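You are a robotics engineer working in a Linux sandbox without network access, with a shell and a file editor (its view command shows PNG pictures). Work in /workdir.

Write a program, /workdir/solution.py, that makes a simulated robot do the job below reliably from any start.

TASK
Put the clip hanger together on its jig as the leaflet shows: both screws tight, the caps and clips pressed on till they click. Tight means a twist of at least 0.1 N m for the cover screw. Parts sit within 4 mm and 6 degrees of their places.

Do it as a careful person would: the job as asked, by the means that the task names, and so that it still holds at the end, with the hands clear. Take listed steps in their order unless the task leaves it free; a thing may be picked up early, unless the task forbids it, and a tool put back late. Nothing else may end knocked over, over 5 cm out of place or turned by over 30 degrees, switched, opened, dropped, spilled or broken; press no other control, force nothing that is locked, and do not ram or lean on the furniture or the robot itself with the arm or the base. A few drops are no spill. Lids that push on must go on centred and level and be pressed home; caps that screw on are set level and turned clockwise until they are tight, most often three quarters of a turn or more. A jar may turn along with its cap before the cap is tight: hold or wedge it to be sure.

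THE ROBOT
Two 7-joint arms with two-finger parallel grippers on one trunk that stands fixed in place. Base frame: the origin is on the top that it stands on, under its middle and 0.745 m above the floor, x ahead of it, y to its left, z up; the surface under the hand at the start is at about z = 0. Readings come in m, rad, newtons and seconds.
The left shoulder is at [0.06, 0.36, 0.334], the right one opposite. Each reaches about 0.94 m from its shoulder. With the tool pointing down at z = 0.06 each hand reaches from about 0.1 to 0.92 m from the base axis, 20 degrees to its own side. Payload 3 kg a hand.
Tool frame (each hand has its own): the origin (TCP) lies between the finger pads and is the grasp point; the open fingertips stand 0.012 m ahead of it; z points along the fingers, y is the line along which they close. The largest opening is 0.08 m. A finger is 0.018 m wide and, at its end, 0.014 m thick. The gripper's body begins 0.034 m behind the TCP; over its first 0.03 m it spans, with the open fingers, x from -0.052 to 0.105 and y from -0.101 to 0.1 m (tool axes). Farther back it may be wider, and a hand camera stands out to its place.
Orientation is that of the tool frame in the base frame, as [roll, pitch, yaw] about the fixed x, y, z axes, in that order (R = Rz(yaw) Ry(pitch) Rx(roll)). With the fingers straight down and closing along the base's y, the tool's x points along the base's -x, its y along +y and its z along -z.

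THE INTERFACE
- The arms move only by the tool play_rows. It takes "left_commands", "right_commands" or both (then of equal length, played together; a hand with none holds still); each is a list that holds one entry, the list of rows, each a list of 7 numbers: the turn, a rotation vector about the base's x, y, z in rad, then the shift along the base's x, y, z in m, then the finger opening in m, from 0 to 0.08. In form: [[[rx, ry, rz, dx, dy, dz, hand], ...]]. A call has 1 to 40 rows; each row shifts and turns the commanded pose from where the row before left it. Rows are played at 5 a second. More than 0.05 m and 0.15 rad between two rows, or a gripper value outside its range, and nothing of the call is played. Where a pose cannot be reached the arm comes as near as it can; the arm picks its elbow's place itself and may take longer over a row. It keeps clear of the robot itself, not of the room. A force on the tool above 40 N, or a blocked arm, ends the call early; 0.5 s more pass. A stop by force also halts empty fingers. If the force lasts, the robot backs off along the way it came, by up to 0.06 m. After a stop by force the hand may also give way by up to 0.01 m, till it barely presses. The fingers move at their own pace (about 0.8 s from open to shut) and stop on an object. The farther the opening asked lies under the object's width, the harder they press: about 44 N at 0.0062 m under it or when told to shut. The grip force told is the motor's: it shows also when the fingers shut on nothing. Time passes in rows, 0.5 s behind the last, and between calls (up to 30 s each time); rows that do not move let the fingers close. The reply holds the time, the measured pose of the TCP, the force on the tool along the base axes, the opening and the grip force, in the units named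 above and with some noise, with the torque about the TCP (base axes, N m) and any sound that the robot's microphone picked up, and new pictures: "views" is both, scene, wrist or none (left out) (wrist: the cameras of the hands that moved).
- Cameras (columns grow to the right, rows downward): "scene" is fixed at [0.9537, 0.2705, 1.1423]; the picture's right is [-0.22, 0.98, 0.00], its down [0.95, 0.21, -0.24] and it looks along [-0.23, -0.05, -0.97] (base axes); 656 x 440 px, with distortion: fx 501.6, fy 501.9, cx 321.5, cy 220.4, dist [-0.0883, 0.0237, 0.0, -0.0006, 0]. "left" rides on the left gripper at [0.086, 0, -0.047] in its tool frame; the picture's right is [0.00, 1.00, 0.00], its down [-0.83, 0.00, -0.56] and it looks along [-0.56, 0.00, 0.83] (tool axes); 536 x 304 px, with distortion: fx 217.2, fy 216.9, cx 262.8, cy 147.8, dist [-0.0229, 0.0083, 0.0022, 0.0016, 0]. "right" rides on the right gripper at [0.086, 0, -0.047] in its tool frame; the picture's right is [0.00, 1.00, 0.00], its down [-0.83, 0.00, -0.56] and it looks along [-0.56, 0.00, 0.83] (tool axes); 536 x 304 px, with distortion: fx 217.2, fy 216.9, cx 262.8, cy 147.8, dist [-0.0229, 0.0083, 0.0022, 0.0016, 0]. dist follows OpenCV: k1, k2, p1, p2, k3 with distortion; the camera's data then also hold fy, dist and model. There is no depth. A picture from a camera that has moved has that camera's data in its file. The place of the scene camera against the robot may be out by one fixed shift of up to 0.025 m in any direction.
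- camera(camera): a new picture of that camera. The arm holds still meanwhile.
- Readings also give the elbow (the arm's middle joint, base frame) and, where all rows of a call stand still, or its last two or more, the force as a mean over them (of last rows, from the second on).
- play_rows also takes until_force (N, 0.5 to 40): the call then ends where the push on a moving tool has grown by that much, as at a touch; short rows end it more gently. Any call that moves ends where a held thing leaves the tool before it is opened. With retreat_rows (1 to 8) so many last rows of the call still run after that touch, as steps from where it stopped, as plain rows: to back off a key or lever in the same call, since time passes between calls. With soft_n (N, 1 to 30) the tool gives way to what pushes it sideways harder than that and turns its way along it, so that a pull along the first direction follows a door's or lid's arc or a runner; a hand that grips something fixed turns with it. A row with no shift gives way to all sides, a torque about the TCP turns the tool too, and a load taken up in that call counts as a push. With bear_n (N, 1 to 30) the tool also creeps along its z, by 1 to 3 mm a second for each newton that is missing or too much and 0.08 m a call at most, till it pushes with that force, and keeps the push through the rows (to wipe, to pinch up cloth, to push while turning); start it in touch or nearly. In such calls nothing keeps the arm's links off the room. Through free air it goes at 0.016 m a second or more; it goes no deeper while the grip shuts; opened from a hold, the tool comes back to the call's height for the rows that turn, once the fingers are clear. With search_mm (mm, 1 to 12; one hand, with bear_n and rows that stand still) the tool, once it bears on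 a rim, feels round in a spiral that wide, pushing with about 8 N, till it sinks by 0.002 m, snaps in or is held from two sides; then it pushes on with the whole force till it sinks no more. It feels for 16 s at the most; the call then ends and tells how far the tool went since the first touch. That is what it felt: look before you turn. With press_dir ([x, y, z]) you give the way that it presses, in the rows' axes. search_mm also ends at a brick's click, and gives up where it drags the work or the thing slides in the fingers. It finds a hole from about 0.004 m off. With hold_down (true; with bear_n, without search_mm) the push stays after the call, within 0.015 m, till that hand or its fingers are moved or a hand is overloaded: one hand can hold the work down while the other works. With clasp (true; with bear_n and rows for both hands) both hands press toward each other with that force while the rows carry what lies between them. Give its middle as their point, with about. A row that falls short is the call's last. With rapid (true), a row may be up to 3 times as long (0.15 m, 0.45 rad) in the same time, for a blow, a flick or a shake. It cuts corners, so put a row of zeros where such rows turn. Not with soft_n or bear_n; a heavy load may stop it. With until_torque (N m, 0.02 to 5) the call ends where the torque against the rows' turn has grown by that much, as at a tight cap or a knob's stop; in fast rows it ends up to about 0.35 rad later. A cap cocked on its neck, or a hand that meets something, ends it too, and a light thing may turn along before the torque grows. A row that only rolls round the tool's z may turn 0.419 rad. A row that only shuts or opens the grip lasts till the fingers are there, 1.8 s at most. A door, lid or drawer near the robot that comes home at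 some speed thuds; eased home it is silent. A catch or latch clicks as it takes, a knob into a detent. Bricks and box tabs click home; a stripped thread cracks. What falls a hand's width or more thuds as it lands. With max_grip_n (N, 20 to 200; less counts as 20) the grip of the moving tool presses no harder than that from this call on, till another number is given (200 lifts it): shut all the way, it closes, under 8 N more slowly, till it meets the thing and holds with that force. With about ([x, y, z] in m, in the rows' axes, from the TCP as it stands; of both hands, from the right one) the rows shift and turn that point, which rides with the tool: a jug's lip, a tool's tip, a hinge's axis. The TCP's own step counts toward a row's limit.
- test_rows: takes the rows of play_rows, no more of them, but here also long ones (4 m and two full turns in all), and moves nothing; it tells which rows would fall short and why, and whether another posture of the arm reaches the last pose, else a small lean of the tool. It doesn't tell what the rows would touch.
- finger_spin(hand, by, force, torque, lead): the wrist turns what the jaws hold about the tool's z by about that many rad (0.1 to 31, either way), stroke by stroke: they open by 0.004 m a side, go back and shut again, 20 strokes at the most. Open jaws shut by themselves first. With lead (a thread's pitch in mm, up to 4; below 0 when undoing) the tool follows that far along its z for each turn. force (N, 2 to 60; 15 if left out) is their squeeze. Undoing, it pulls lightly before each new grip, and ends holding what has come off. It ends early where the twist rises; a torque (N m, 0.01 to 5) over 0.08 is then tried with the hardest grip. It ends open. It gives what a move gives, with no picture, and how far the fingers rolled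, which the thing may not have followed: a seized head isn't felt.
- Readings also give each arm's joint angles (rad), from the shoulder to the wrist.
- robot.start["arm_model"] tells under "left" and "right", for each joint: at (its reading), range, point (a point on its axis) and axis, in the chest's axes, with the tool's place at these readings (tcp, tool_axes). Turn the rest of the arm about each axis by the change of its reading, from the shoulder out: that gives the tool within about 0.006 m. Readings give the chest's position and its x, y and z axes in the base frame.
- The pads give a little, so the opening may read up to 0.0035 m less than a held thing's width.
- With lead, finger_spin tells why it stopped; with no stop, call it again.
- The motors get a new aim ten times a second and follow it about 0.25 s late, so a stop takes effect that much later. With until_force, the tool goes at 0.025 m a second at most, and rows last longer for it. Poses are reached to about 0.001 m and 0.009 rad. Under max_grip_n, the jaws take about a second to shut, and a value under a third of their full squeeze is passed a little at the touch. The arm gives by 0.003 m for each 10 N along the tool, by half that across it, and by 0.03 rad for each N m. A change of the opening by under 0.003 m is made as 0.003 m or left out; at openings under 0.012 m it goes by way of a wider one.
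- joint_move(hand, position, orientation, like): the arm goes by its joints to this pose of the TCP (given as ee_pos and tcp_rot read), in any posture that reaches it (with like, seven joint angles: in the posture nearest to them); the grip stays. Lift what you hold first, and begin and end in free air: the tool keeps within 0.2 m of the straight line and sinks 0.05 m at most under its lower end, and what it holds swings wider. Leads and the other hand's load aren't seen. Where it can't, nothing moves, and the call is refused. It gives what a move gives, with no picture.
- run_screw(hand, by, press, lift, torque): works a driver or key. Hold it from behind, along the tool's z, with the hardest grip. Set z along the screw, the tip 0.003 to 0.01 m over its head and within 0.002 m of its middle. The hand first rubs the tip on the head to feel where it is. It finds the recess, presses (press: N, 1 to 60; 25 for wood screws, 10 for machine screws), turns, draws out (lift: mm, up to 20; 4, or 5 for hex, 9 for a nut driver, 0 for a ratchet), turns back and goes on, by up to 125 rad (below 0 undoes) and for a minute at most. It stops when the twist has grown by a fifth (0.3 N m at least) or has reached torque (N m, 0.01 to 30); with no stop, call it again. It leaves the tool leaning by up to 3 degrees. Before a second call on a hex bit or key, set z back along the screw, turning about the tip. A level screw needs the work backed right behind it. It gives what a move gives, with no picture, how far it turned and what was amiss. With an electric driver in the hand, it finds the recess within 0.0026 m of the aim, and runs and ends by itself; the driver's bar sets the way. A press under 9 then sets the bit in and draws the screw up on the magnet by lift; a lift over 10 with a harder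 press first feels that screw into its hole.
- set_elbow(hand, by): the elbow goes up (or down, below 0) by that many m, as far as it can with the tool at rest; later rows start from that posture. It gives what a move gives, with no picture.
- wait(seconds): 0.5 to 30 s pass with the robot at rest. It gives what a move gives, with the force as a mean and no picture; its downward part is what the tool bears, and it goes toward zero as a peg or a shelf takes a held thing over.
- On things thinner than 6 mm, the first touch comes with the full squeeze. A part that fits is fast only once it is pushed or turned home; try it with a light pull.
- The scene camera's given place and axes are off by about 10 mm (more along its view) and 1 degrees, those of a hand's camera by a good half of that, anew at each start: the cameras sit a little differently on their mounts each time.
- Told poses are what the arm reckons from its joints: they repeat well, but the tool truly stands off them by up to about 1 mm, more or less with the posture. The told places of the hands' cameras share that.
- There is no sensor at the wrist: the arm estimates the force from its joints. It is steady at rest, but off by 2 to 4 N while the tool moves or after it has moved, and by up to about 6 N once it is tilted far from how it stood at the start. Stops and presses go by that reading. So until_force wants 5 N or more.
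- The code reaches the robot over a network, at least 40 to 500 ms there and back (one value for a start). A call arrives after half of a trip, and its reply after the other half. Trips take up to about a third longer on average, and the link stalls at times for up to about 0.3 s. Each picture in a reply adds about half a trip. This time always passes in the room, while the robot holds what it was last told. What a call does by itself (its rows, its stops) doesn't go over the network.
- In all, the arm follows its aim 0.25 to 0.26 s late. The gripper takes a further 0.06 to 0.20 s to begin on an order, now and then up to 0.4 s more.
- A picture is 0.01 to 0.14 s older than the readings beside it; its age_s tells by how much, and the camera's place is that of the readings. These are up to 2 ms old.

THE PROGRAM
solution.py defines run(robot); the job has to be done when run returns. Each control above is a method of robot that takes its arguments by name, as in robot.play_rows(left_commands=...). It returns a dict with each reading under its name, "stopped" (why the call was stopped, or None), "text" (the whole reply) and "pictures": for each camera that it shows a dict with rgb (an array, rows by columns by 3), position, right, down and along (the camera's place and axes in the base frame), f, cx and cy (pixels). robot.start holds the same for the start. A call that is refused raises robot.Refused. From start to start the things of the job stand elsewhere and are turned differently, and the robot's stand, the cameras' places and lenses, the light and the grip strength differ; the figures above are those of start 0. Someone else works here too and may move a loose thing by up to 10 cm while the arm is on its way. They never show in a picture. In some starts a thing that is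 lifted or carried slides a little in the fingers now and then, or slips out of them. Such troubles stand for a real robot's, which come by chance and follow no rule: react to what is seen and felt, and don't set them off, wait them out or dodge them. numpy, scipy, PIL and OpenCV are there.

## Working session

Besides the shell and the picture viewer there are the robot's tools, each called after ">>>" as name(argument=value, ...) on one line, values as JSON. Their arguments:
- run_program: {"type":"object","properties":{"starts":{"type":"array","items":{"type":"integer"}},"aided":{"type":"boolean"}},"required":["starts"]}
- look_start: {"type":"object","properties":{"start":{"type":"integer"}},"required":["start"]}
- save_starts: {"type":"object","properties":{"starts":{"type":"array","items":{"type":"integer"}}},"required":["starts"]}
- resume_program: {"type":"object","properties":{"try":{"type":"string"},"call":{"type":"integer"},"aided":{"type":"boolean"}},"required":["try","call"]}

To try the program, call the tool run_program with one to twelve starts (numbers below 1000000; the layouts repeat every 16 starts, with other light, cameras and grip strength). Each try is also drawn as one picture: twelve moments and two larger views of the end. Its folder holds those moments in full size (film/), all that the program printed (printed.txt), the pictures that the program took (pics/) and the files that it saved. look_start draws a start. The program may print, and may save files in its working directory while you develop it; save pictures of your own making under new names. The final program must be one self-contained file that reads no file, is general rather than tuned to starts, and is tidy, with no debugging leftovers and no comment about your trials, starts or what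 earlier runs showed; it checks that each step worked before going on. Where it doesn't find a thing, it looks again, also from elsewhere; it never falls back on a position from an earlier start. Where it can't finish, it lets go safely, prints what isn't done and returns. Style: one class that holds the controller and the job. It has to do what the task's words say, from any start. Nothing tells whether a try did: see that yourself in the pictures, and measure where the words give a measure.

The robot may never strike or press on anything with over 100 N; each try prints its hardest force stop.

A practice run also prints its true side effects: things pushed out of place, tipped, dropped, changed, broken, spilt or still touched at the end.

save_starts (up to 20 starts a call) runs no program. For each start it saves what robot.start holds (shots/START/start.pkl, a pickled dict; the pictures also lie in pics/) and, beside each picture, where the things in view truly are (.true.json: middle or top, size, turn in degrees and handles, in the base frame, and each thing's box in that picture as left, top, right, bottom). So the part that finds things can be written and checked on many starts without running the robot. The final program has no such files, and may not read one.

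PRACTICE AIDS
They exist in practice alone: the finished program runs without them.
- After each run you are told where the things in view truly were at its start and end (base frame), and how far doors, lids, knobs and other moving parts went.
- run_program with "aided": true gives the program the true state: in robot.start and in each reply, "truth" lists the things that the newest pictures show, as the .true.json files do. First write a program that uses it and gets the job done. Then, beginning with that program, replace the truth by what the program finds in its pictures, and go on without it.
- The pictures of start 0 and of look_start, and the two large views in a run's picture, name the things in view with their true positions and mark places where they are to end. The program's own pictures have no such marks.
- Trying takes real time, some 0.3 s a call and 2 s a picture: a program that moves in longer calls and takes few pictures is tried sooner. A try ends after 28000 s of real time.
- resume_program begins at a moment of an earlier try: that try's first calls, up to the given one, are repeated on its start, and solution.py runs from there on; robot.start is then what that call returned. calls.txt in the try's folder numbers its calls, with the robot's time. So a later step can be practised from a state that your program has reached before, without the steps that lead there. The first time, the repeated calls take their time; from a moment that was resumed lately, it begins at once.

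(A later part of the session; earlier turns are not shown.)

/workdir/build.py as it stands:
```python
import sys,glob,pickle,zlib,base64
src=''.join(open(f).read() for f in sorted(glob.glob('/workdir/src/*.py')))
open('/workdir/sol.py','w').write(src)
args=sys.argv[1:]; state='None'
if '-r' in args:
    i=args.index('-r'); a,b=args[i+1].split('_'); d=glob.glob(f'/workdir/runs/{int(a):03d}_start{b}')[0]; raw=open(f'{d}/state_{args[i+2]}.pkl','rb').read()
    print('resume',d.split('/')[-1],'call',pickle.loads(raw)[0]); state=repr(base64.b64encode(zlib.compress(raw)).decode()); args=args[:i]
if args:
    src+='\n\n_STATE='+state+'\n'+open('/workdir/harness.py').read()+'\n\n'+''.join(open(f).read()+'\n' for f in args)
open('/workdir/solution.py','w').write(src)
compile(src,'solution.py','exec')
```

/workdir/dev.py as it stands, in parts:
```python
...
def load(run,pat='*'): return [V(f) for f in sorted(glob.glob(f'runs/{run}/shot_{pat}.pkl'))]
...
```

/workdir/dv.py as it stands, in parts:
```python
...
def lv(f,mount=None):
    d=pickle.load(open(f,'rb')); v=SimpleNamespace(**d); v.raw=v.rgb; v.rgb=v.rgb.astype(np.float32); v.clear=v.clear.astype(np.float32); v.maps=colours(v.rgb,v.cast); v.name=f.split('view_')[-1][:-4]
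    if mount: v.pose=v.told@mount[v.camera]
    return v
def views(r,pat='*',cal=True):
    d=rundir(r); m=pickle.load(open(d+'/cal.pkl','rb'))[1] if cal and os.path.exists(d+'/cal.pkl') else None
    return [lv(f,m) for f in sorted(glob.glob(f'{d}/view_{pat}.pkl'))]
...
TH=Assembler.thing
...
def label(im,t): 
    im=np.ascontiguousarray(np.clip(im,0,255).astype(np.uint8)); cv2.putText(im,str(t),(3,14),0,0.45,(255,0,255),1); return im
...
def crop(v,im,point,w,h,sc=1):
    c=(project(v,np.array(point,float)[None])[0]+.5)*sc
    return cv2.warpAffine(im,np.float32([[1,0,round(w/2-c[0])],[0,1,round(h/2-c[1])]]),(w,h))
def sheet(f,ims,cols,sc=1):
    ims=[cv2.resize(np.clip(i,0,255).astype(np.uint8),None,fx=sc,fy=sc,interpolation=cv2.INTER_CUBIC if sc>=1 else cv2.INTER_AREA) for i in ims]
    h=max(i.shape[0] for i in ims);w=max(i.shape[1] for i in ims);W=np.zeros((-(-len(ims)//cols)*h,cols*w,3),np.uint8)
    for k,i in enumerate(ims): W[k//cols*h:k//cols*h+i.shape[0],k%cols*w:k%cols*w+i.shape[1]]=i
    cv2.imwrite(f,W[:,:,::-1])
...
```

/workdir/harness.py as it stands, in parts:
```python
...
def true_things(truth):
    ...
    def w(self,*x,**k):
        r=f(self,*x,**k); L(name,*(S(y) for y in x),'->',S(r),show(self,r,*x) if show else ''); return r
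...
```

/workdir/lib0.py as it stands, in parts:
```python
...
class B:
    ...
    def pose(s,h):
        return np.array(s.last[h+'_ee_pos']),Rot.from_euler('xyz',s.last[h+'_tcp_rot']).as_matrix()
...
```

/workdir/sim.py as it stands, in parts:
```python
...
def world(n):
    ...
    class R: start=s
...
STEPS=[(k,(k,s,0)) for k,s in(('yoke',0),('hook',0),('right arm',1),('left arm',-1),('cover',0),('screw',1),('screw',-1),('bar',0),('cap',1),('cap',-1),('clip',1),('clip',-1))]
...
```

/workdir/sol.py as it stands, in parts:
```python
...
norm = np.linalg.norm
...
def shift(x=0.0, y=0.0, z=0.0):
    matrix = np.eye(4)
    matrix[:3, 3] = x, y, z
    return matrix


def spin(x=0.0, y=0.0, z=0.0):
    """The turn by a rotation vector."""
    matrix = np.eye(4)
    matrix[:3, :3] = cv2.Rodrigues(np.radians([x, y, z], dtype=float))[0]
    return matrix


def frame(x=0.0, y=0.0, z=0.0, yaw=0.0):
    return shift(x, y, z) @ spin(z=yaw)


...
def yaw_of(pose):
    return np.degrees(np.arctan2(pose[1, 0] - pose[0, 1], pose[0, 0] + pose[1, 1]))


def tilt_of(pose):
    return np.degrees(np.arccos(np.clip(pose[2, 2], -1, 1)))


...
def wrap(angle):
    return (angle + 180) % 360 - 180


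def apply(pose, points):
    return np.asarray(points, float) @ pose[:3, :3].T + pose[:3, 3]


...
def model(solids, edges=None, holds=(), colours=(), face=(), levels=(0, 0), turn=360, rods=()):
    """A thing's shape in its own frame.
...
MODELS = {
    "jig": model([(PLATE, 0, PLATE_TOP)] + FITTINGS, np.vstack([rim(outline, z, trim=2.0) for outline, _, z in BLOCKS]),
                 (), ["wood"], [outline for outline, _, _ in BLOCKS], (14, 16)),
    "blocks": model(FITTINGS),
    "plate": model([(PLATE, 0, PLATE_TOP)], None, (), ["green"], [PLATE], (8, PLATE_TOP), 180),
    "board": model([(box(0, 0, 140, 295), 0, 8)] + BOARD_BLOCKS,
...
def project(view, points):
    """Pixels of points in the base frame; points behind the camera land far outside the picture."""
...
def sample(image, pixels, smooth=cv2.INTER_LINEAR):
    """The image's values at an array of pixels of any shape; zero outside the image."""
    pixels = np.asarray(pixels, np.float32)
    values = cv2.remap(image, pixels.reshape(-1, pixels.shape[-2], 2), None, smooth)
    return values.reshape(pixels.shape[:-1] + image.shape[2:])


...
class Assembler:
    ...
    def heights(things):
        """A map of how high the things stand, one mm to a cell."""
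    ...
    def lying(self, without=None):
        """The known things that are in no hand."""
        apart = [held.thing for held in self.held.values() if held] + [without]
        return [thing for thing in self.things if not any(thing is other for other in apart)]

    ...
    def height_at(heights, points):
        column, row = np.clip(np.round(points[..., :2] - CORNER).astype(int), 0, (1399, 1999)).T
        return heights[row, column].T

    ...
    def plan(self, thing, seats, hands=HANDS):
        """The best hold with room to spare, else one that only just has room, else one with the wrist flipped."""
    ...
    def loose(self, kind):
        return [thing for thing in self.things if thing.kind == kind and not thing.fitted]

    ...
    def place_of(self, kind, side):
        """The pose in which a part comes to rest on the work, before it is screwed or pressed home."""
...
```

```bash
cd /workdir && W=260 python3 an.py 71 | cut -c1-420
```

```text
303 659 |yoke@130 SLIP@143 f |hook@199 f |right@256 f |lefta@300 f |cover@347 SLIP@358 survey survey survey survey
304 798 |yoke@125 f |hook@166 |right@185 |lefta@213 |cover@239 |s1@269 f |s2@364 f |tight@463 |bar@507 |cap11@546 v5 ~-0 snap22. |cap22@578 snap17. |secur1@609 |clip11@667 v3 snap1. ~-0 |clip22@694 f snap18. |secur2@741
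305 896 |yoke@128 f |hook@172 f |right@223 |lefta@250 |cover@285 |s1@315 f |s2@417 f f |tight@546 |bar@592 |cap11@631 v4 ~-0 snap19. |cap22@662 v3 ~-0 snap23. |secur1@697 |clip11@751 v2 snap14. |clip22@792 snap19. |secur2@837
306 1228 |yoke@127 SLIP@135 f |hook@193 f SLIP@218 f |right@255 v20 ~1 |lefta@285 f v19 ~1 |cover@346 SLIP@356 f |s1@411 f v6 ~-0 |s2@500 SLIP@523 nopick@544 nopick@560 nopick@574 nopick@595 survey nopick@649 nopick@666 nopick@682 nopick@703 survey f nopick@784 nopick@
307 1002 |yoke@128 SLIP@141 f SLIP@191 |hook@217 f |right@256 v12 ~-0 |lefta@287 f |cover@348 f f |s1@419 f |s2@527 f |tight@631 |bar@687 |cap11@712 snap28. |cap22@743 f snap25. |secur1@802 |clip11@861 snap20. |clip22@908 snap14. |secur2@944
308 913 |yoke@125 f |hook@170 f |right@215 v13 ~0 |lefta@243 f |cover@285 |s1@313 f |s2@412 f |tight@509 |bar@580 f v17 ~-2 |cap11@630 snap18. |cap22@660 snap27. |secur1@699 |clip11@756 v2 snap27. |clip22@800 f snap17. |secur2@857
309 1016 |yoke@135 f SLIP@168 |hook@201 f |right@240 |lefta@268 f |cover@314 SLIP@331 |s1@357 f |s2@454 SLIP@475 f |tight@575 |bar@621 |cap11@661 f snap14. |cap22@714 f v4 ~-0 snap22. |secur1@779 |clip11@837 v3 ~3 ~3 v3 ~3 ~3 snap20. |clip22@899 f v2 ~2 ~2 snap22. |sec
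310 877 |yoke@127 f |hook@177 |right@199 |lefta@226 |cover@260 SLIP@277 |s1@307 f |s2@404 f v6 ~-1 |tight@505 |bar@556 v18 ~-1 |cap11@595 v5 ~0 snap12. |cap22@623 f v4 ~-1 snap14. |secur1@677 |clip11@727 snap22. |clip22@771 unseen@773 again v4 ~3 ~2 snap20. |secur2@82
311 925 |yoke@132 f SLIP@161 f |hook@209 f |right@273 v19 ~0 |lefta@302 v20 ~2 |cover@337 |s1@368 f |s2@465 f |tight@586 |bar@642 v19 ~1 |cap11@682 snap14. |cap22@712 snap20. |secur1@747 |clip11@797 snap15. |clip22@833 snap16. |secur2@868
312 877 |yoke@124 f |hook@170 f v11 ~0 |right@217 v12 ~-0 |lefta@247 |cover@272 |s1@298 |s2@365 f |tight@463 |bar@513 |cap11@553 f v4 ~-0 snap22. |cap22@616 f snap15. |secur1@677 |clip11@735 snap23. |clip22@778 snap20. |secur2@818
314 885 |yoke@135 f |hook@187 f |right@226 f v12 ~0 |lefta@263 |cover@289 |s1@321 f |s2@418 f |tight@512 |bar@567 |cap11@607 v5 ~-1 snap13. |cap22@639 v4 ~-0 snap28. |secur1@680 |clip11@735 v2 snap25. |clip22@788 snap14. |secur2@830
329 964 |yoke@119 SLIP@132 f f f |hook@231 SLIP@246 LEANT@265 LEANT@267 f |right@299 v19 ~0 |lefta@329 |cover@360 f |s1@402 |s2@472 v2 |tight@546 |bar@604 nocheck@634 v9 ~-1 |cap11@664 v5 ~-0 snap22. |cap22@695 f snap23. |secur1@753 |clip11@804 snap25. |clip22@841 MEE
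```

```bash
cd /workdir && awk '/STEP cover/{f=1} f' runs/071_start303/log.txt | grep -vE '^  (spot|fit)' | cut -c1-200 | head -70
```

```text
STEP cover
   #348 746s raiseelbow l set_elbow by=0.30 (703.1 122.2 123.9 y-0.2 t20.1) w79.7 F [0. 2. 0.] q0.2/468  
   #349 749s travel l   (600.6 -180.6 78.3 y-44.8 t10.1) w79.7 F [ 1. -1.  0.] q0.3/354  
   #350 750s raiseelbow l set_elbow by=0.30 (600.6 -180.7 78.4 y-44.8 t10.1) w79.7 F [ 1. -1.  0.] q0.3/353  
   #351 752s inspect l  views=wrist (600.6 -180.7 78.4 y-44.8 t10.1) w79.7 F [ 1. -1. -0.] q0.3/353  
seek [v65] cover [ 584.7 -165.5   20.5] 60 cover(584.7 -165.5 18.0 y0.0 t0.0) True -> (586.5 -165.8 18.0 y0.0 t0.0) 
measure cover(584.7 -165.5 18.0 y0.0 t0.0) (586.5 -165.8 18.0 y0.0 t0.0) [v65] -> [0.99 (585.6 -165.8 18.8 y0.0 t0.5)] err [ 0.6 -0.8  0.3] yaw 0.0 tilt 0
measure cover(584.7 -165.5 18.0 y0.0 t0.0) (584.7 -165.5 18.0 y0.0 t0.0) [v65] -> [0.99 (585.6 -165.8 18.8 y0.0 t0.5)] err [ 0.6 -0.8  0.3] yaw 0.0 tilt 0
inspect left cover(585.6 -165.8 18.8 y0.0 t0.5) -> [v65] 
   #352 754s raiseelbow l set_elbow by=0.30 (600.6 -180.7 78.4 y-44.8 t10.1) w79.7 F [ 1. -1. -0.] q0.3/353  
   #353 757s travel l   (584.9 -164.7 77.0 y0.2 t0.5) w47.7 F [-0.  1. -0.] q0.1/456  
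   #354 758s pick l  views=wrist (584.9 -164.7 76.8 y0.1 t0.5) w47.7 F [-0.  1.  0.] q0.1/456  
measure cover(585.6 -165.8 18.8 y0.0 t0.5) (585.6 -165.8 18.8 y0.0 t0.5) [v65 v66] -> [0.98 (585.6 -165.6 19.0 y-0.1 t0.3)] err [ 0.6 -0.7  0.5] yaw -0.1 tilt 0
   #355 759s pick l   (585.5 -165.0 63.0 y0.1 t0.5) w47.7 F [-1.  0.  2.] q0.1/447  
   #356 761s pick l  until_f=8 (585.2 -165.0 31.8 y0.1 t0.5) w47.7 F [1. 1. 0.] q0.1/430  
   #357 763s setfingers l   (585.4 -164.7 31.8 y0.1 t0.5) w33.5 F [1. 1. 0.] q0.1/430  
pick left cover(585.6 -165.6 19.0 y-0.1 t0.3) {spot=(0.0 0.0 0.5 y0.0 t0.0) pose=(0.0 0.0 12.5 y0.0 t0.0) opening=48.00 cost=0.57} [v65] -> True 
take cover [(666.3 169.9 30.0 y90.2 t0.0) (666.3 169.9 30.0 y-89.8 t0.0)] -> [left (666.3 169.9 30.0 y-89.8 t0.0)] 
   #358 764s travel l   (608.7 -65.5 47.2 y-26.8 t0.1) w0.0 F [ 1. -0. -0.] q0.3/481 row 6 (left hand): the held thing left the tool 
   #359 766s setfingers l   (609.0 -65.3 46.9 y-26.7 t0.1) w41.2 F [ 0. -0. -0.] q0.3/481  
   #360 767s letgo l   (608.7 -65.4 77.2 y-26.7 t0.1) w41.2 F [0. 0. 0.] q0.3/498  
   #361 768s raiseelbow l set_elbow by=0.30 (608.8 -65.6 77.1 y-26.7 t0.1) w41.2 F [-0.  0.  0.] q0.3/498  
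   #362 771s travel l   (621.0 -96.2 55.6 y-68.0 t20.0) w79.9 F [1. 2. 1.] q0.3/376  
   #363 772s raiseelbow l set_elbow by=0.30 (621.0 -96.0 55.5 y-67.9 t20.0) w79.9 F [1. 1. 1.] q0.3/376  
   #364 774s inspect l  views=wrist (621.0 -95.9 55.5 y-67.9 t20.0) w79.9 F [1. 1. 1.] q0.3/376  
seek [v67] cover [609.1 -65.7   2.5] 60 cover(609.1 -65.7 0.0 y-26.8 t0.0) True -> (594.8 -123.9 8.0 y0.0 t0.0) 
measure cover(609.1 -65.7 0.0 y-26.8 t0.0) (594.8 -123.9 8.0 y0.0 t0.0) [v67] -> [0.99 (594.3 -125.4 5.5 y0.9 t15.8)] err [ 0.3 -0.7  0.9] yaw -0.1 tilt 17
measure cover(609.1 -65.7 0.0 y-26.8 t0.0) (609.1 -65.7 0.0 y-26.8 t0.0) [v67] -> [0.04 (608.5 -66.9 0.0 y-26.3 t0.0)] err [14.5 57.1 -4.5] yaw -27.3 tilt 17
inspect left cover(594.3 -125.4 5.5 y0.9 t15.8) -> [v67] 
   #365 776s raiseelbow l set_elbow by=0.30 (621.0 -95.9 55.5 y-67.9 t20.0) w79.9 F [1. 1. 1.] q0.3/376  
   #366 780s travel l   (524.8 263.1 196.1 y-33.9 t9.9) w79.9 F [ 0. -0.  2.] q0.2/646  
   #367 782s raiseelbow l set_elbow by=0.30 (525.8 262.5 196.2 y-34.0 t10.1) w79.9 F [ 0. -0.  2.] q0.2/645  
   #368 786s travel l   (429.5 621.2 320.6 y0.2 t0.3) w79.9 F [1. 0. 2.] q-0.3/659  
   #369 787s raiseelbow l set_elbow by=0.30 (429.6 621.0 320.6 y0.2 t0.3) w79.9 F [1. 0. 2.] q-0.3/659  
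   #370 788s raiseelbow r set_elbow by=0.30 (428.8 -481.4 321.1 y0.1 t0.4) w36.4 F [ 1.  0. -1.] q-0.2/649  
   #371 791s travel r   (513.8 -287.0 204.4 y39.7 t10.1) w79.9 F [ 2. -1. -0.] q0.0/652  
   #372 794s travel r   (598.7 -92.5 60.7 y78.7 t19.9) w79.9 F [ 1.  0. -0.] q0.2/528  
   #373 795s raiseelbow r set_elbow by=0.30 (598.4 -93.6 61.0 y78.6 t19.8) w79.9 F [1. 0. 0.] q0.2/528  
   #374 796s inspect r  views=wrist (598.4 -93.6 61.0 y78.6 t19.8) w79.9 F [1. 0. 0.] q0.2/528  
seek [v68] cover [ 594.3 -124.7    7.9] 60 cover(594.3 -125.4 5.5 y0.9 t15.8) True -> (594.1 -123.9 0.0 y0.0 t0.0) 
measure cover(594.3 -125.4 5.5 y0.9 t15.8) (594.1 -123.9 0.0 y0.0 t0.0) [v68] -> [0.93 (594.0 -125.7 5.5 y1.0 t16.0)] err [ 0.  -1.   0.9] yaw -0.0 tilt 17
measure cover(594.3 -125.4 5.5 y0.9 t15.8) (594.3 -125.4 5.5 y0.9 t15.8) [v68] -> [0.93 (594.1 -125.7 5.5 y1.0 t16.0)] err [ 0.1 -1.   0.9] yaw -0.0 tilt 17
inspect right cover(594.1 -125.7 5.5 y1.0 t16.0) -> [v68] 
   #375 799s raiseelbow r set_elbow by=0.30 (598.4 -93.6 61.0 y78.6 t19.8) w79.9 F [ 1.  0. -0.] q0.2/528  
   #376 802s travel r   (571.2 -102.6 60.9 y133.9 t19.8) w79.9 F [1. 0. 0.] q0.2/564  
   #377 803s raiseelbow r set_elbow by=0.30 (571.3 -102.7 61.1 y133.8 t19.8) w79.9 F [2. 1. 0.] q0.2/564  
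   #378 804s inspect r  views=wrist (571.3 -102.7 61.0 y133.8 t19.8) w79.9 F [2. 1. 0.] q0.2/564  
seek [v69] cover [ 594.1 -125.     7.9] 60 cover(594.1 -125.7 5.5 y1.0 t16.0) True -> (592.8 -124.2 0.0 y0.0 t0.0) 
measure cover(594.1 -125.7 5.5 y1.0 t16.0) (592.8 -124.2 0.0 y0.0 t0.0) [v69] -> [0.93 (593.7 -125.6 5.5 y0.9 t15.9)] err [-0.3 -0.9  0.9] yaw -0.1 tilt 17
measure cover(594.1 -125.7 5.5 y1.0 t16.0) (594.1 -125.7 5.5 y1.0 t16.0) [v69] -> [0.93 (593.7 -125.6 5.5 y0.8 t15.9)] err [-0.3 -0.9  0.9] yaw -0.2 tilt 17
inspect right cover(593.7 -125.6 5.5 y0.8 t15.9) -> [v69] 
   #379 807s raiseelbow r set_elbow by=0.30 (571.3 -102.8 61.0 y133.8 t19.8) w79.9 F [ 2.  0. -0.] q0.2/564  
   #380 810s travel r   (561.2 -130.9 60.9 y-171.0 t19.9) w79.9 F [ 1.  1. -0.] q0.2/571  
   #381 811s raiseelbow r set_elbow by=0.30 (561.6 -131.4 60.6 y-171.1 t19.9) w79.9 F [ 2.  1. -0.] q0.2/571  
   #382 812s inspect r  views=wrist (561.6 -131.4 60.6 y-171.1 t19.9) w79.9 F [ 2.  1. -1.] q0.2/571  
seek [v70] cover [ 593.7 -124.9    7.9] 60 cover(593.7 -125.6 5.5 y0.8 t15.9) True -> (593.4 -126.1 8.0 y0.0 t0.0) 
measure cover(593.7 -125.6 5.5 y0.8 t15.9) (593.4 -126.1 8.0 y0.0 t0.0) [v70] -> [0.96 (593.4 -126.2 5.8 y0.8 t16.1)] err [-0.6 -1.5  1.2] yaw -0.2 tilt 17
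measure cover(593.7 -125.6 5.5 y0.8 t15.9) (593.7 -125.6 5.5 y0.8 t15.9) [v70] -> [0.96 (593.4 -126.2 5.8 y0.8 t16.1)] err [-0.6 -1.5  1.2] yaw -0.2 tilt 17
inspect right cover(593.4 -126.2 5.8 y0.8 t16.1) -> [v70] 
   #383 815s raiseelbow r set_elbow by=0.30 (561.6 -131.4 60.6 y-171.1 t19.9) w79.9 F [ 2.  1. -0.] q0.2/571  
   #384 818s travel r   (517.0 -248.5 156.2 y125.7 t13.3) w79.9 F [ 2.  1. -0.] q0.6/646  
   #385 818s raiseelbow r set_elbow by=0.30 (517.2 -248.4 156.2 y125.8 t13.3) w79.9 F [ 2.  1. -0.] q0.6/646  
   #386 821s travel r   (473.6 -363.4 243.0 y62.9 t6.4) w79.9 F [ 3.  1. -0.] q0.5/656  
   #387 822s raiseelbow r set_elbow by=0.30 (473.9 -363.0 243.1 y63.2 t6.4) w79.9 F [ 3.  1. -0.] q0.5/656  
   #388 825s travel r   (430.3 -480.5 320.9 y0.2 t0.1) w79.9 F [ 1.  1. -1.] q0.5/645  
   #389 826s raiseelbow r set_elbow by=0.30 (430.3 -480.3 320.7 y0.3 t0.0) w79.9 F [ 1.  0. -2.] q0.3/649  
   #390 827s raiseelbow l set_elbow by=0.30 (429.5 621.2 320.6 y0.2 t0.3) w79.9 F [1. 1. 2.] q-0.3/659  
   #391 832s travel l   (771.3 310.7 186.4 y-0.2 t10.0) w79.9 F [ 0. -0.  0.] q0.0/499  
   #392 833s survey l  views=wrist (771.2 311.0 186.5 y-0.2 t10.0) w79.9 F [ 0. -0.  0.] q0.0/500  
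   #393 836s travel l   (593.8 311.0 190.1 y-0.0 t19.9) w79.9 F [ 0. -1.  2.] q0.0/606  
```

```bash
cd /workdir && awk '/STEP screw2/{f=1} /STATE screw2/{f=0} f' runs/071_start306/log.txt | grep -E '^(inspect|pick|find_again|survey|take|ferry|put_down|run_down|insert)|left the tool|setfingers.* w(0|[0-9])\.' | sed -E 's/\{spot=[^)]*\)//' | cut -c1-170 | head -90; cat tru.py | head -20; cat mc.py
```

```text
inspect left screw(439.4 -100.5 2.2 y99.0 t74.0) -> [v84 v85] 
   #517 1127s setfingers l   (437.2 -93.0 14.7 y131.9 t19.9) w9.5 F [-1.  1.  0.] q0.3/493  
pick left screw(439.8 -99.9 2.2 y102.0 t74.0)  pose=(-9.7 0.3 11.9 y38.6 t91.5) opening=28.00 cost=4.57} [v84 v85] -> True 
   #523 1140s putdown l  until_f=6 (613.6 28.4 26.5 y-90.4 t20.0) w0.0 F [-3.  0.  3.] q0.1/513 row 9 (left hand): the held thing left the tool 
inspect left screw(614.9 9.3 13.0 y138.0 t29.0) -> [v87 v88] 
   #542 1169s setfingers l   (611.8 13.2 34.9 y132.1 t0.1) w3.2 F [-2.  1.  1.] q0.3/503  
pick left screw(614.2 9.0 13.0 y132.0 t29.0)  pose=(-7.4 0.0 21.6 y0.0 t29.0) opening=25.00 cost=0.57} [v87 v88] -> False 
inspect left screw(615.2 15.9 13.0 y-132.0 t29.0) -> [v90 v91] 
pick left screw(615.4 9.3 13.0 y138.0 t29.0)  pose=(-7.4 0.0 21.6 y0.0 t29.0) opening=25.00 cost=0.57} [v90 v91] -> False 
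inspect left screw(614.4 16.5 13.0 y-117.0 t29.0) -> [v93 v94] 
pick left screw(615.8 9.8 13.0 y147.0 t29.0)  pose=(-7.4 0.0 21.6 y0.0 t29.0) opening=25.00 cost=0.57} [v93 v94] -> False 
inspect left screw(608.2 10.8 13.0 y15.0 t29.0) -> [v96 v97] 
   #593 1255s setfingers l   (613.6 11.7 35.3 y6.1 t0.1) w3.2 F [-2.  1.  1.] q-0.1/508  
pick left screw(608.1 11.4 13.0 y6.0 t29.0)  pose=(-7.4 0.0 21.6 y0.0 t29.0) opening=25.00 cost=0.57} [v96 v97] -> False 
survey [screw(608.1 11.4 13.0 y6.0 t29.0)] -> None 
inspect left screw(614.4 7.1 13.0 y117.0 t29.0) -> [v111 v112] 
pick left screw(609.2 7.8 13.0 y45.0 t29.0)  pose=(-9.5 0.0 12.7 y0.0 t54.0) opening=25.00 cost=3.57} [v111 v112] -> False 
inspect left screw(615.8 12.8 13.0 y-147.0 t29.0) -> [v114 v115] 
pick left screw(614.8 6.8 13.0 y123.0 t29.0)  pose=(-7.4 0.0 21.6 y0.0 t29.0) opening=25.00 cost=0.57} [v114 v115] -> False 
inspect left screw(613.8 14.7 13.0 y-114.0 t29.0) -> [v117 v118] 
pick left screw(616.0 8.7 13.0 y153.0 t29.0)  pose=(-7.4 0.0 21.6 y0.0 t29.0) opening=25.00 cost=0.57} [v117 v118] -> False 
inspect left screw(608.2 9.1 13.0 y12.0 t29.0) -> [v120 v121] 
   #701 1466s setfingers l   (612.6 10.2 35.3 y9.0 t0.3) w3.2 F [-2.  0.  1.] q-0.1/508  
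pick left screw(608.7 9.3 13.0 y9.0 t29.0)  pose=(-7.4 0.0 21.6 y0.0 t29.0) opening=25.00 cost=0.57} [v120 v121] -> False 
survey [screw(608.1 11.4 13.0 y6.0 t29.0) screw(608.7 9.3 13.0 y9.0 t29.0)] -> None 
inspect left screw(614.8 6.0 13.0 y120.0 t29.0) -> [v135 v136] 
   #762 1598s setfingers l   (614.1 3.8 28.6 y113.8 t24.8) w3.6 F [-2.  1. -0.] q0.1/440  
pick left screw(614.0 5.3 13.0 y114.0 t29.0)  pose=(-9.5 0.0 12.7 y0.0 t54.0) opening=25.00 cost=3.57} [v135 v136] -> True 
put_down left (621.3 33.3 14.2 y-150.0 t74.0) -> None 
ferry left [(665.0 145.8 29.2 y89.9 t0.0) (665.0 145.8 29.2 y119.9 t0.0) (665.0 145.8 29.2 y149.9 t0.0) (665.0 145.8 29.2 y179.9 t0.0) (665.0 145.8 29.2 y-150.1 t0.0) (66
inspect left screw(622.8 29.4 13.0 y72.0 t29.0) -> [v138 v139] 
pick left screw(627.9 31.0 13.0 y159.0 t29.0)  pose=(-7.4 0.0 21.6 y0.0 t29.0) opening=25.00 cost=0.57} [v138 v139] -> False 
inspect left screw(626.4 36.4 13.0 y-123.0 t29.0) -> [v141 v142] 
pick left screw(627.0 29.8 13.0 y135.0 t29.0)  pose=(-7.4 0.0 21.6 y0.0 t29.0) opening=25.00 cost=0.57} [v141 v142] -> False 
inspect left screw(623.8 36.5 13.0 y-87.0 t29.0) -> [v144 v145] 
pick left screw(628.1 32.1 13.0 y177.0 t29.0)  pose=(-7.4 0.0 21.6 y0.0 t29.0) opening=25.00 cost=0.57} [v144 v145] -> False 
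inspect left screw(620.5 31.4 13.0 y15.0 t29.0) -> [v147 v148] 
   #827 1714s setfingers l   (623.4 32.3 34.1 y18.4 t0.1) w3.2 F [-2.  0.  0.] q-0.1/508  
pick left screw(620.5 30.7 13.0 y18.0 t29.0)  pose=(-7.4 0.0 21.6 y0.0 t29.0) opening=25.00 cost=0.57} [v147 v148] -> False 
survey [screw(608.1 11.4 13.0 y6.0 t29.0) screw(608.7 9.3 13.0 y9.0 t29.0) screw(620.5 30.7 13.0 y18.0 t29.0)] -> None 
inspect right screw(516.7 -129.7 10.2 y0.0 t74.0) -> [] 
find_again right screw(614.7 28.3 14.2 y0.0 t74.0) -> True 
inspect left screw(624.0 35.5 13.0 y-84.0 t29.0) -> [v165 v166] 
   #896 1865s setfingers l   (624.4 30.8 35.0 y-92.9 t0.2) w3.2 F [-2.  0.  0.] q0.2/506  
pick left screw(624.6 35.5 13.0 y-93.0 t29.0)  pose=(-7.4 0.0 21.6 y0.0 t29.0) opening=25.00 cost=0.57} [v165 v166] -> False 
inspect left screw(620.4 30.1 13.0 y12.0 t29.0) -> [v168 v169] 
   #918 1901s setfingers l   (624.1 29.3 34.9 y17.9 t0.1) w3.2 F [-2.  1.  0.] q-0.0/508  
pick left screw(621.0 29.7 13.0 y18.0 t29.0)  pose=(-7.4 0.0 21.6 y0.0 t29.0) opening=25.00 cost=0.57} [v168 v169] -> False 
survey [screw(608.1 11.4 13.0 y6.0 t29.0) screw(608.7 9.3 13.0 y9.0 t29.0) screw(620.5 30.7 13.0 y18.0 t29.0) screw(621.0 29.7 13.0 y18.0 t29.0)] -> None 
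inspect left screw(629.7 29.0 13.0 y180.0 t29.0) -> [v183 v184] 
pick left screw(625.5 24.9 13.0 y90.0 t29.0)  pose=(-7.4 0.0 21.6 y0.0 t29.0) opening=25.00 cost=0.57} [v183 v184] -> False 
inspect right screw(626.0 33.2 13.0 y-90.0 t29.0) -> [v186 v187] 
   #995 2062s setfingers r   (626.8 35.5 27.3 y87.2 t35.2) w3.2 F [-0.  2.  1.] q-0.2/373  
pick right screw(626.2 32.7 13.0 y-93.0 t29.0)  pose=(-10.1 0.0 10.6 y180.0 t64.0) opening=25.00 cost=2.77} [v186 v187] -> True 
put_down right (638.7 36.0 14.2 y-120.0 t74.0) -> None 
ferry right [(665.0 145.8 29.2 y89.9 t0.0) (665.0 145.8 29.2 y119.9 t0.0) (665.0 145.8 29.2 y149.9 t0.0) (665.0 145.8 29.2 y179.9 t0.0) (665.0 145.8 29.2 y-150.1 t0.0) (6
inspect left screw(625.9 10.5 14.2 y36.0 t74.0) -> [v189 v190] 
   #1022 2115s setfingers l   (634.4 17.0 26.1 y33.1 t0.4) w9.5 F [-2.  1.  1.] q-0.2/489  
pick left screw(625.7 10.8 14.2 y33.0 t74.0)  pose=(-9.0 0.0 13.2 y0.0 t74.0) opening=25.00 cost=1.97} [v189 v190] -> True 
put_down left (568.8 26.1 14.2 y30.0 t74.0) -> None 
ferry left [(665.0 145.8 29.2 y89.9 t0.0) (665.0 145.8 29.2 y119.9 t0.0) (665.0 145.8 29.2 y149.9 t0.0) (665.0 145.8 29.2 y179.9 t0.0) (665.0 145.8 29.2 y-150.1 t0.0) (66
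inspect left screw(569.9 25.2 14.2 y30.0 t74.0) -> [v192 v193] 
   #1048 2156s setfingers l   (586.6 34.8 26.5 y30.1 t44.9) w9.4 F [-1.  0. -0.] q0.1/448  
pick left screw(569.9 25.2 14.2 y30.0 t74.0)  pose=(-7.4 0.0 21.6 y0.0 t29.0) opening=25.00 cost=0.57} [v192 v193] -> True 
take screw [(665.0 145.8 29.2 y89.9 t0.0) (665.0 145.8 29.2 y119.9 t0.0) (665.0 145.8 29.2 y149.9 t0.0) (665.0 145.8 29.2 y179.9 t0.0) (665.0 145.8 29.2 y-150.1 t0.0) (66
insert left (665.0 145.8 29.2 y-60.1 t0.0) 6 -> True 
run_down left screw(665.0 145.8 24.0 y0.0 t0.0) (665.0 145.8 29.2 y-60.1 t0.0) -> True 
# tru.py RUN_START from to kind... : true places over the views
exec(open('dv.py').read())
last=None
for f in sorted(glob.glob(rundir(sys.argv[1])+'/view_*.pkl')):
    d=pickle.load(open(f,'rb'))
    if not int(sys.argv[2])<=d['call']<=int(sys.argv[3]): continue
    s=' | '.join('%s %s y%s t%s'%(k,p.round().astype(int),t['yaw'],t['tilt']) for k,T,p,t in true_things(d['truth']) if k in sys.argv[4:])
    if s!=last and s: print(d['call'],f.split('_')[-1][:-4],s)
    last=s
# Monte Carlo of the planner on shuffled layouts
exec(open('sim.py').read().split("if __name__")[0])
from collections import defaultdict,Counter
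true_world=world
W=[true_world(n) for n in range(16)]
def hull(t): return cv2.convexHull(np.float32(apply(t.pose,t.model.skin)[:,:2]))
def dist(s,t):
    f=lambda s,t:-max(cv2.pointPolygonTest(hull(t),tuple(map(float,p[:2])),True) for p in apply(s.pose,s.model.skin))
    return min(f(s,t),f(t,s))
def middle(t): return apply(t.pose,t.model.middle)
POOL=defaultdict(list)
for n,w in enumerate(W):
    for t in w.things:
        if t.kind!='base': POOL[t.kind].append(shift(*(np.array([665,170,0])-w.jig.pose[:3,3]))@t.pose)
NINE=int(os.environ.get('NINE',0))
def world(n):
    r=np.random.default_rng(n); a=true_world(9 if NINE else 0); a.things=[t for t in a.things if t.kind in('base','jig')]; D=shift(*(a.jig.pose[:3,3]-(665,170,0)))
    def ok(t,skip=()): 
        m=middle(t)
        return all(dist(t,o)>(8 if 'arm' in t.kind or t.kind in('bar','leaflet','board','screwdriver') else 14) for o in a.things if o.kind not in skip) and apply(inv(D)@t.pose,t.model.skin)[:,0].max()<872 and(t.kind=='leaflet' or min(a.distance(h,shift(*m)) for h in HANDS)<(830 if 'arm' in t.kind else 815))
    for kind in ['leaflet','board','bar','screwdriver','right arm','left arm','yoke','hook','clip','clip','cap','cap','screw','screw']:
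        for k in range(300):
            T=D@POOL[kind][r.integers(len(POOL[kind]))]; t=TH(kind,T); m=middle(t); small=kind in('yoke','hook','clip','cap','screw')
            j=r.uniform(-1,1,3)*((45,45,180) if small else (20,20,4)); j[2]+=180*r.integers(2)*('arm' in kind or kind=='bar')
            if kind=='cap': j[2]=0
            t.pose=shift(*j[:2])@shift(*m)@spin(z=j[2])@shift(*-m)@T
            if small: t.pose=shift(z={'screw':LYING[2,3],'hook':.5}.get(kind,0)-t.pose[2,3])@t.pose
            if kind=='screw': t.pose=frame(*t.pose[:2,3],0,j[2])@LYING
            if ok(t): a.things.append(t); break
        if kind=='board': a.things.append(TH('cover',t.pose@frame(40,82,18,90)))
    return a
if __name__=='__main__':
    if len(sys.argv)==1:
        G=defaultdict(list)
        for w in W:
            for s in w.things:
                if s.kind in PARTS: G[s.kind].append((round(min(dist(s,o) for o in w.things if o is not s and not(o.kind=='board' and dist(s,o)<0))),round(min(w.distance(h,shift(*middle(s))) for h in HANDS))))
        for k,v in G.items(): print(k,sorted(x[0] for x in v)[:8],sorted(x[1] for x in v)[-3:])
    else:
        ns=range(int(sys.argv[1]),int(sys.argv[2])); bad=0
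        with mp.Pool(2) as p:
            for s in p.imap(job,ns):
                bad+='FAIL' in s
                if 'FAIL' in s: print(s.split()[0],re.findall(r'\w\w:[^ ]*FAIL\([^)]*\)',s),flush=True)
        print(bad,'of',len(ns))
```

```bash
cd /workdir && python3 tru.py 71_306 500 1050 screw | cut -c1-150 | head -30; cat > t_b.py <<'E'
exec(open('dv.py').read())
ims=[]
for n,p in [(87,(614,10,17)),(88,(614,10,17)),(90,(614,10,17)),(91,(614,10,17)),(138,(624,32,17)),(139,(624,32,17)),(141,(624,32,17)),(142,(624,32,17))]:
    v=views('71_306','%03d_*'%n,cal=False)[0]
    im=cv2.resize(v.raw,None,fx=4,fy=4,interpolation=cv2.INTER_CUBIC)
    ims.append(label(crop(v,im,p,300,300,4),v.name))
sheet('v/a.png',ims,4,1)
E
python3 t_b.py
```

```text
503 inspect screw [438 -93   4] y-3.0 t74 | screw [665 194  32] y10.0 t0
530 inspect screw [611  11  20] y-112.0 t180 | screw [665 194  32] y10.0 t0
597 survey screw [665 194  32] y10.0 t0
604 survey screw [665 194  32] y10.0 t0
705 survey screw [665 194  32] y10.0 t0
726 survey screw [665 194  32] y10.0 t0
831 survey screw [665 194  32] y10.0 t0
833 survey screw [625  31  20] y-18.0 t180 | screw [665 194  32] y10.0 t0
852 survey screw [665 194  32] y10.0 t0
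855 survey screw [625  31  20] y-18.0 t180 | screw [665 194  32] y10.0 t0
864 survey screw [625  31  20] y-18.0 t180
875 inspect screw [625  31  20] y-18.0 t180
915 pick screw [625  31  20] y-18.0 t180 | screw [665 194  32] y10.0 t0
943 survey screw [665 194  32] y10.0 t0
1007 inspect screw [632  15  16] y-52.0 t75
1019 pick screw [632  15  16] y-52.0 t75 | screw [665 194  32] y10.0 t0
1033 inspect screw [576  29  16] y-56.0 t75
```

View /workdir/v/a.png

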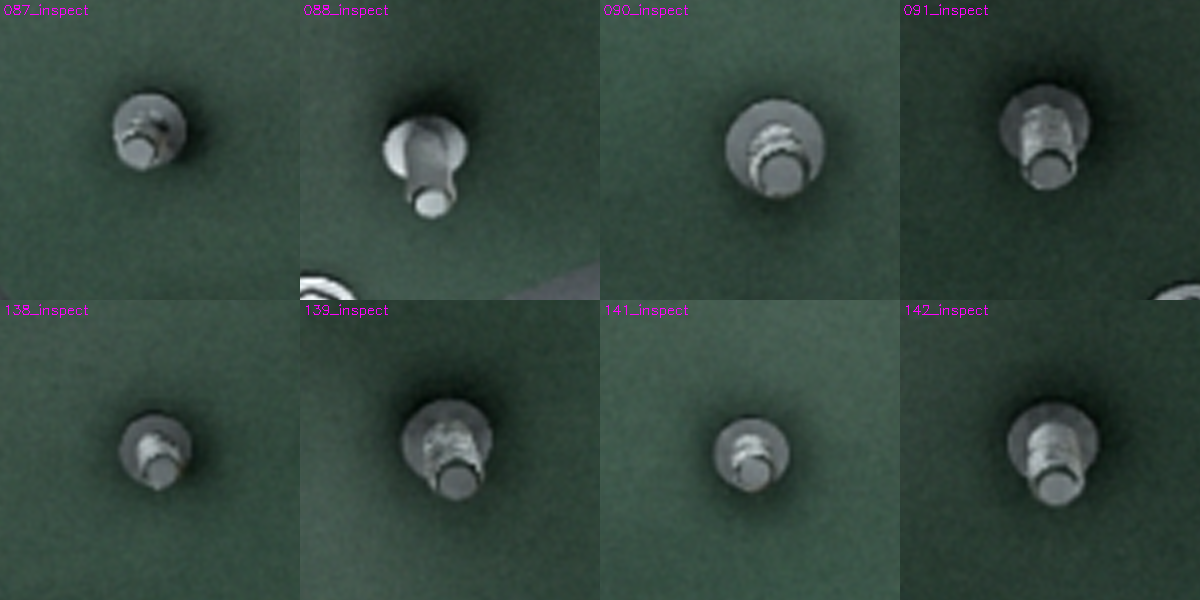

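```bash
cd /workdir && cat > t_d.py <<'E'
import glob,re,collections
C=collections.Counter(); n=0
for f in sorted(glob.glob('runs/0[3-7]*/log.txt')):
    t=open(f).read()
    if 'STATE prep' not in t: continue
    n+=1; step=''; out=[]; picks=0
    for l in t.split('\n'):
        if l.startswith('STEP'): step=l.split()[1]
        if l.startswith('pick ') and '-> True' in l: picks+=1
        if 'left the tool' in l: out.append('%s/%d/%s'%(step,picks,l.split()[2][:4])); C[step]+=1
    if out: print(f.split('/')[1].replace('start',''),' '.join(out),'| end',step,picks)
print(n,C)
E
python3 t_d.py
```

```text
033_208 hook/0/trav | end hook 0
033_214 yoke/0/trav | end screw1 0
034_216 cover/8/trav tight/17/tigh tight/17/tigh | end tight 17
034_219 hook/3/trav leftarm/8/trav tight/19/tigh bar/21/trav bar/22/lowe | end clip2 28
034_221 bar/14/trav bar/15/trav | end clip2 20
034_223 rightarm/6/trav | end screw2 15
036_227 leftarm/6/trav screw1/10/trav | end cap1 20
036_228 hook/4/trav cover/9/trav | end screw1 13
036_229 cover/8/trav | end cover 8
036_232 hook/4/trav hook/5/trav | end screw2 14
036_235 yoke/2/sett | end clip2 20
036_238 yoke/1/trav yoke/2/trav | end clip2 17
045_239 hook/4/trav cap2/17/trav clip1/19/trav | end clip2 22
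045_240 yoke/1/trav hook/4/trav cover/9/trav | end clip2 22
045_250 tight/13/tigh | end clip2 18
055_253 bar/13/trav | end clip2 20
055_255 yoke/1/trav rightarm/6/trav | end clip2 19
055_258 cover/8/trav cover/9/trav clip2/19/trav | end clip2 20
055_260 bar/14/trav | end clip2 20
055_263 rightarm/5/trav cover/8/trav | end clip2 19
069_293 yoke/1/trav bar/14/trav clip2/21/trav | end secure2 22
069_296 screw2/10/trav | end secure2 19
069_299 yoke/2/trav hook/4/trav rightarm/7/trav | end secure2 21
069_300 bar/14/trav | end secure2 23
071_303 yoke/1/trav cover/10/trav | end cover 10
071_306 yoke/1/trav hook/5/trav cover/11/trav screw2/16/putd | end cap2 22
071_307 yoke/1/trav yoke/3/trav | end secure2 22
071_309 yoke/2/trav cover/9/trav screw2/13/trav | end secure2 23
071_310 cover/6/trav | end secure2 17
071_311 yoke/2/trav | end secure2 19
071_329 yoke/1/trav hook/6/trav | end secure2 22
80 Counter({'yoke': 15, 'cover': 11, 'hook': 10, 'bar': 8, 'tight': 4, 'rightarm': 4, 'screw2': 3, 'leftarm': 2, 'clip2': 2, 'screw1': 1, 'cap2': 1, 'clip1': 1})
```

```bash
cd /workdir && cat > md.py <<'E'
# Monte Carlo of the planner on dropped parts: md.py kind n
exec(open('sim.py').read().split("if __name__")[0])
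from scipy.optimize import linprog
def under(kind):
    pts=[];w=[]
    for p in MODELS[kind].prisms:
        lo,hi=p[:,2].min(),p[:,2].max(); hull=cv2.convexHull(np.float32(p[:,:2]))
        g=[(x,y,lo) for x in np.linspace(p[:,0].min(),p[:,0].max(),int(np.ptp(p[:,0])/1.5)+2) for y in np.linspace(p[:,1].min(),p[:,1].max(),int(np.ptp(p[:,1])/1.5)+2) if cv2.pointPolygonTest(hull,(float(x),float(y)),True)>-.05]
        pts+=g; w.append((cv2.contourArea(hull)*(hi-lo),p.mean(0)))
    return np.array(pts),sum(a*b for a,b in w)/sum(a for a,b in w)
def rest(a,kind,x,y,yaw,H,U):
    pts,c=U; T=frame(x,y,0,yaw)@shift(*-c[:2]); R=np.eye(4)
    for it in range(3):
        q=apply(R,pts-c); W=apply(frame(x,y,0,yaw),q); h=a.height_at(H,W)
        r=linprog([1,0,0],-np.c_[np.ones(len(q)),q[:,0],q[:,1]],-(h-q[:,2]),bounds=[(None,None),(-.35,.35),(-.35,.35)])
        z,p,s=r.x; R=spin(np.degrees(np.arctan(s)),-np.degrees(np.arctan(p)),0)@R
    q=apply(R,pts-c); W=apply(frame(x,y,0,yaw),q); z=(a.height_at(H,W)-q[:,2]).max()
    return frame(x,y,z,yaw)@R@shift(*-c)
def scene(n,kind):
    r=np.random.default_rng(n); a=world(n%16)
    for name,(k,side,_) in STEPS:
        lo=a.loose(k); place=a.place_of(k,side)
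        if not lo: a.things.append(TH(k,place)); lo=a.loose(k); 
        t=lo[0]
        if k==kind: break
        t.pose=place@shift(z=-5*(k=='screw')); t.fitted=True
    s=r.uniform(.1,1); m=(1-s)*apply(t.pose,t.model.middle)+s*apply(place,t.model.middle)+r.normal(0,15,3)
    yaw=yaw_of(t.pose)+s*wrap(yaw_of(place)-yaw_of(t.pose))+r.normal(0,15)
    t.pose=rest(a,kind,m[0],m[1],yaw,a.heights(a.lying(t)),UU)
    return a,t,[place@spin(z=y) for y in range(0,360,max(MODELS[kind].turn,30))]
def job(n):
    a,t,seats=scene(n,KIND)
    if tilt_of(t.pose)>32 or apply(t.pose,t.model.middle)[0]>860: return n,'skip',t.pose
    p=a.plan(t,seats)
    return n,('%.1f'%p.cost if p else 'FAIL'),t.pose
if __name__=='__main__' and sys.argv[0]=='md.py':
    for KIND in sys.argv[2:]:
        UU=under(KIND); t0=time.time()
        with mp.Pool(2) as p: R=p.map(job,range(int(sys.argv[1])))
        bad=[x for x in R if x[1]=='FAIL']
        print(KIND,len(bad),'of',sum(x[1]!='skip' for x in R),'%ds'%(time.time()-t0),' '.join('%d:z%.0ft%.0f'%(n,T[2,3],tilt_of(T)) for n,_,T in bad)[:700],flush=True)
E
python3 build.py && timeout 570 python3 md.py 120 cover yoke hook "right arm" bar clip cap
```

```text
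cover 6 of 116 16s 0:z12t0 11:z6t19 12:z6t22 22:z6t21 36:z7t26 113:z0t0
yoke 0 of 108 70s 
hook 0 of 117 14s 
right arm 0 of 97 18s 
bar 2 of 98 24s 82:z28t25 102:z14t24
clip 0 of 90 11s 
cap 3 of 92 14s 39:z16t0 57:z12t0 102:z12t0
```

```bash
cd /workdir && cat > t_d.py <<'E'
exec(open('dv.py').read())
for d in sorted(glob.glob('runs/04[0-7]_*')+glob.glob('runs/03[7-9]_*')):
    out=[]
    for f in sorted(glob.glob(d+'/view_*.pkl')):
        v=pickle.load(open(f,'rb'))
        for k,T,p,t in true_things(v['truth']):
            if k in('cap','clip') and t['tilt']>40: out.append('%s:%s%d'%(f.split('view_')[1][:7],k,t['tilt']))
    if out: print(d,len(out),' '.join(out[:24]))
E
python3 t_d.py; cat x_t.py | head -50
```

```text
runs/044_start226 11 108_run:cap90 109_ins:cap90 110_pic:cap90 111_run:cap90 112_ins:cap90 113_ins:cap90 114_pic:cap90 115_run:cap90 116_ins:cap90 117_pic:cap90 118_run:cap90
runs/044_start227 12 061_run:cap180 062_ins:cap180 063_ins:cap180 064_pic:cap180 065_run:cap180 066_ins:cap180 067_pic:cap180 068_run:cap180 069_ins:cap180 070_pic:cap180 071_run:cap180 071_run:clip90
runs/044_start228 29 108_run:cap90 109_ins:cap90 110_pic:cap90 111_run:cap90 111_run:cap88 112_ins:cap90 112_ins:cap88 113_pic:cap90 113_pic:cap88 114_run:cap90 114_run:cap88 115_ins:cap90 115_ins:cap88 116_pic:cap90 116_pic:cap88 117_run:cap90 117_run:cap88 118_ins:cap90 118_ins:cap88 119_pic:cap90 119_pic:cap88 120_run:cap90 120_run:cap88 121_ins:cap90
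runs/044_start230 21 105_run:cap88 106_ins:cap88 107_pic:cap88 108_run:cap88 109_ins:cap88 110_pic:cap88 111_run:clip90 111_run:cap88 112_ins:clip90 112_ins:cap88 113_pic:clip90 113_pic:cap88 114_run:clip90 114_run:cap88 115_ins:clip90 115_ins:cap88 116_pic:clip90 116_pic:cap88 117_run:clip90 117_run:cap88 117_run:clip90
runs/044_start231 13 102_run:cap88 103_ins:cap88 104_pic:cap88 105_run:cap88 106_ins:cap88 107_pic:cap88 108_run:cap88 109_ins:cap88 110_pic:cap88 111_run:cap88 112_ins:cap88 113_pic:cap88 114_run:cap88
runs/044_start232 3 108_run:clip90 109_ins:clip90 110_pic:clip90
runs/044_start234 16 096_run:cap90 097_ins:cap90 098_pic:cap90 099_run:cap90 100_ins:cap90 101_pic:cap90 102_run:cap90 103_ins:cap90 104_pic:cap90 105_run:cap90 106_ins:cap90 107_pic:cap90 108_run:cap90 109_ins:cap90 110_pic:cap90 111_run:cap90
runs/044_start235 23 113_run:cap88 114_ins:cap88 115_pic:cap88 116_run:cap88 117_ins:cap88 118_pic:cap88 119_run:cap88 120_ins:cap88 121_pic:cap88 122_run:cap88 122_run:clip90 123_ins:cap88 123_ins:clip90 124_pic:cap88 124_pic:clip90 125_run:cap88 125_run:clip90 126_ins:cap88 126_ins:clip90 127_pic:cap88 127_pic:clip90 128_run:cap88 128_run:clip90
trace('ferry')
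def run(robot):
    a=restore(robot); a.heard=''; a.misses=[]; a.flipped=False
    kind,depth,tests=FORCE
    model=MODELS[kind]; every=model.holds
    thing=next(t for t in a.things if t.kind==kind and not t.fitted); thing.model=model
    seats=[a.jig.pose@shift(0,-60,30)]
    for test in tests:
        model.holds=[h for h in every if test(h)]
        plan=a.plan(thing,seats); 
        if not plan: print('no plan'); model.holds=every; continue
        views=a.inspect(plan.hand,thing); plan=a.plan(thing,seats,[plan.hand])
        ok=a.pick(plan.hand,thing,plan.hold,views); model.holds=every
        print('pick',ok,P(plan.hold.pose),round(a.width(plan.hand),1))
        if ok:
            with suppress(InterruptedError):
                a.move(plan.hand,shift(z=30)@a.aim[plan.hand]); a.snap(plan.hand)
                print('held',[(t['centre'],t['tilt']) for t in a.reply['truth'] if kind in t['name']])
                a.ferry(plan.hand,seats)
            print('laid',P(thing.pose)); a.inspect(plan.hand,thing); print('seen',P(thing.pose))
FORCE=("bar",19,[lambda h:abs(h.spot[0,3])==118,lambda h:abs(h.spot[0,3])==85,lambda h:abs(h.spot[0,3])==118 and abs(h.pose[0,2])>.3])
```

```bash
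cd /workdir && cat > t_b.py <<'E'
exec(open('dv.py').read())
L=[]
for d in sorted(glob.glob('runs/044_*')):
    for f in sorted(glob.glob(d+'/view_*.pkl')):
        v=pickle.load(open(f,'rb'))
        for k,T,p,t in true_things(v['truth']):
            if k in('cap','clip') and t['tilt']>40:
                v_=lv(f); px=project(v_,p[None])[0]; dist=norm(p-v_.pose[:3,3])
                if 15<px[0]<520 and 15<px[1]<290 and sample(v_.clear,px[None,None])[0,0]>.9: L.append((k,dist,d[-3:],v_,p,t))
ims=[]
for kind,n in(('clip',10),('cap',15)):
    cnt={}
    for k,dist,r,v,p,t in sorted((x for x in L if x[0]==kind),key=lambda x:x[1]):
        key=r,tuple(np.round(p/20)); cnt[key]=cnt.get(key,0)+1
        if cnt[key]>2 or n==0: continue
        n-=1; sc=dist/(45 if kind=='clip' else 20)
        im=cv2.resize(v.raw,None,fx=sc,fy=sc,interpolation=cv2.INTER_CUBIC)
        ims.append(label(crop(v,im,p,280,240,sc),'%s %s d%d t%d y%d'%(r,v.name[:7],dist,t['tilt'],t['yaw'])))
sheet('v/a.png',ims,5,1)
E
python3 t_b.py
```

```text
(no output)
```

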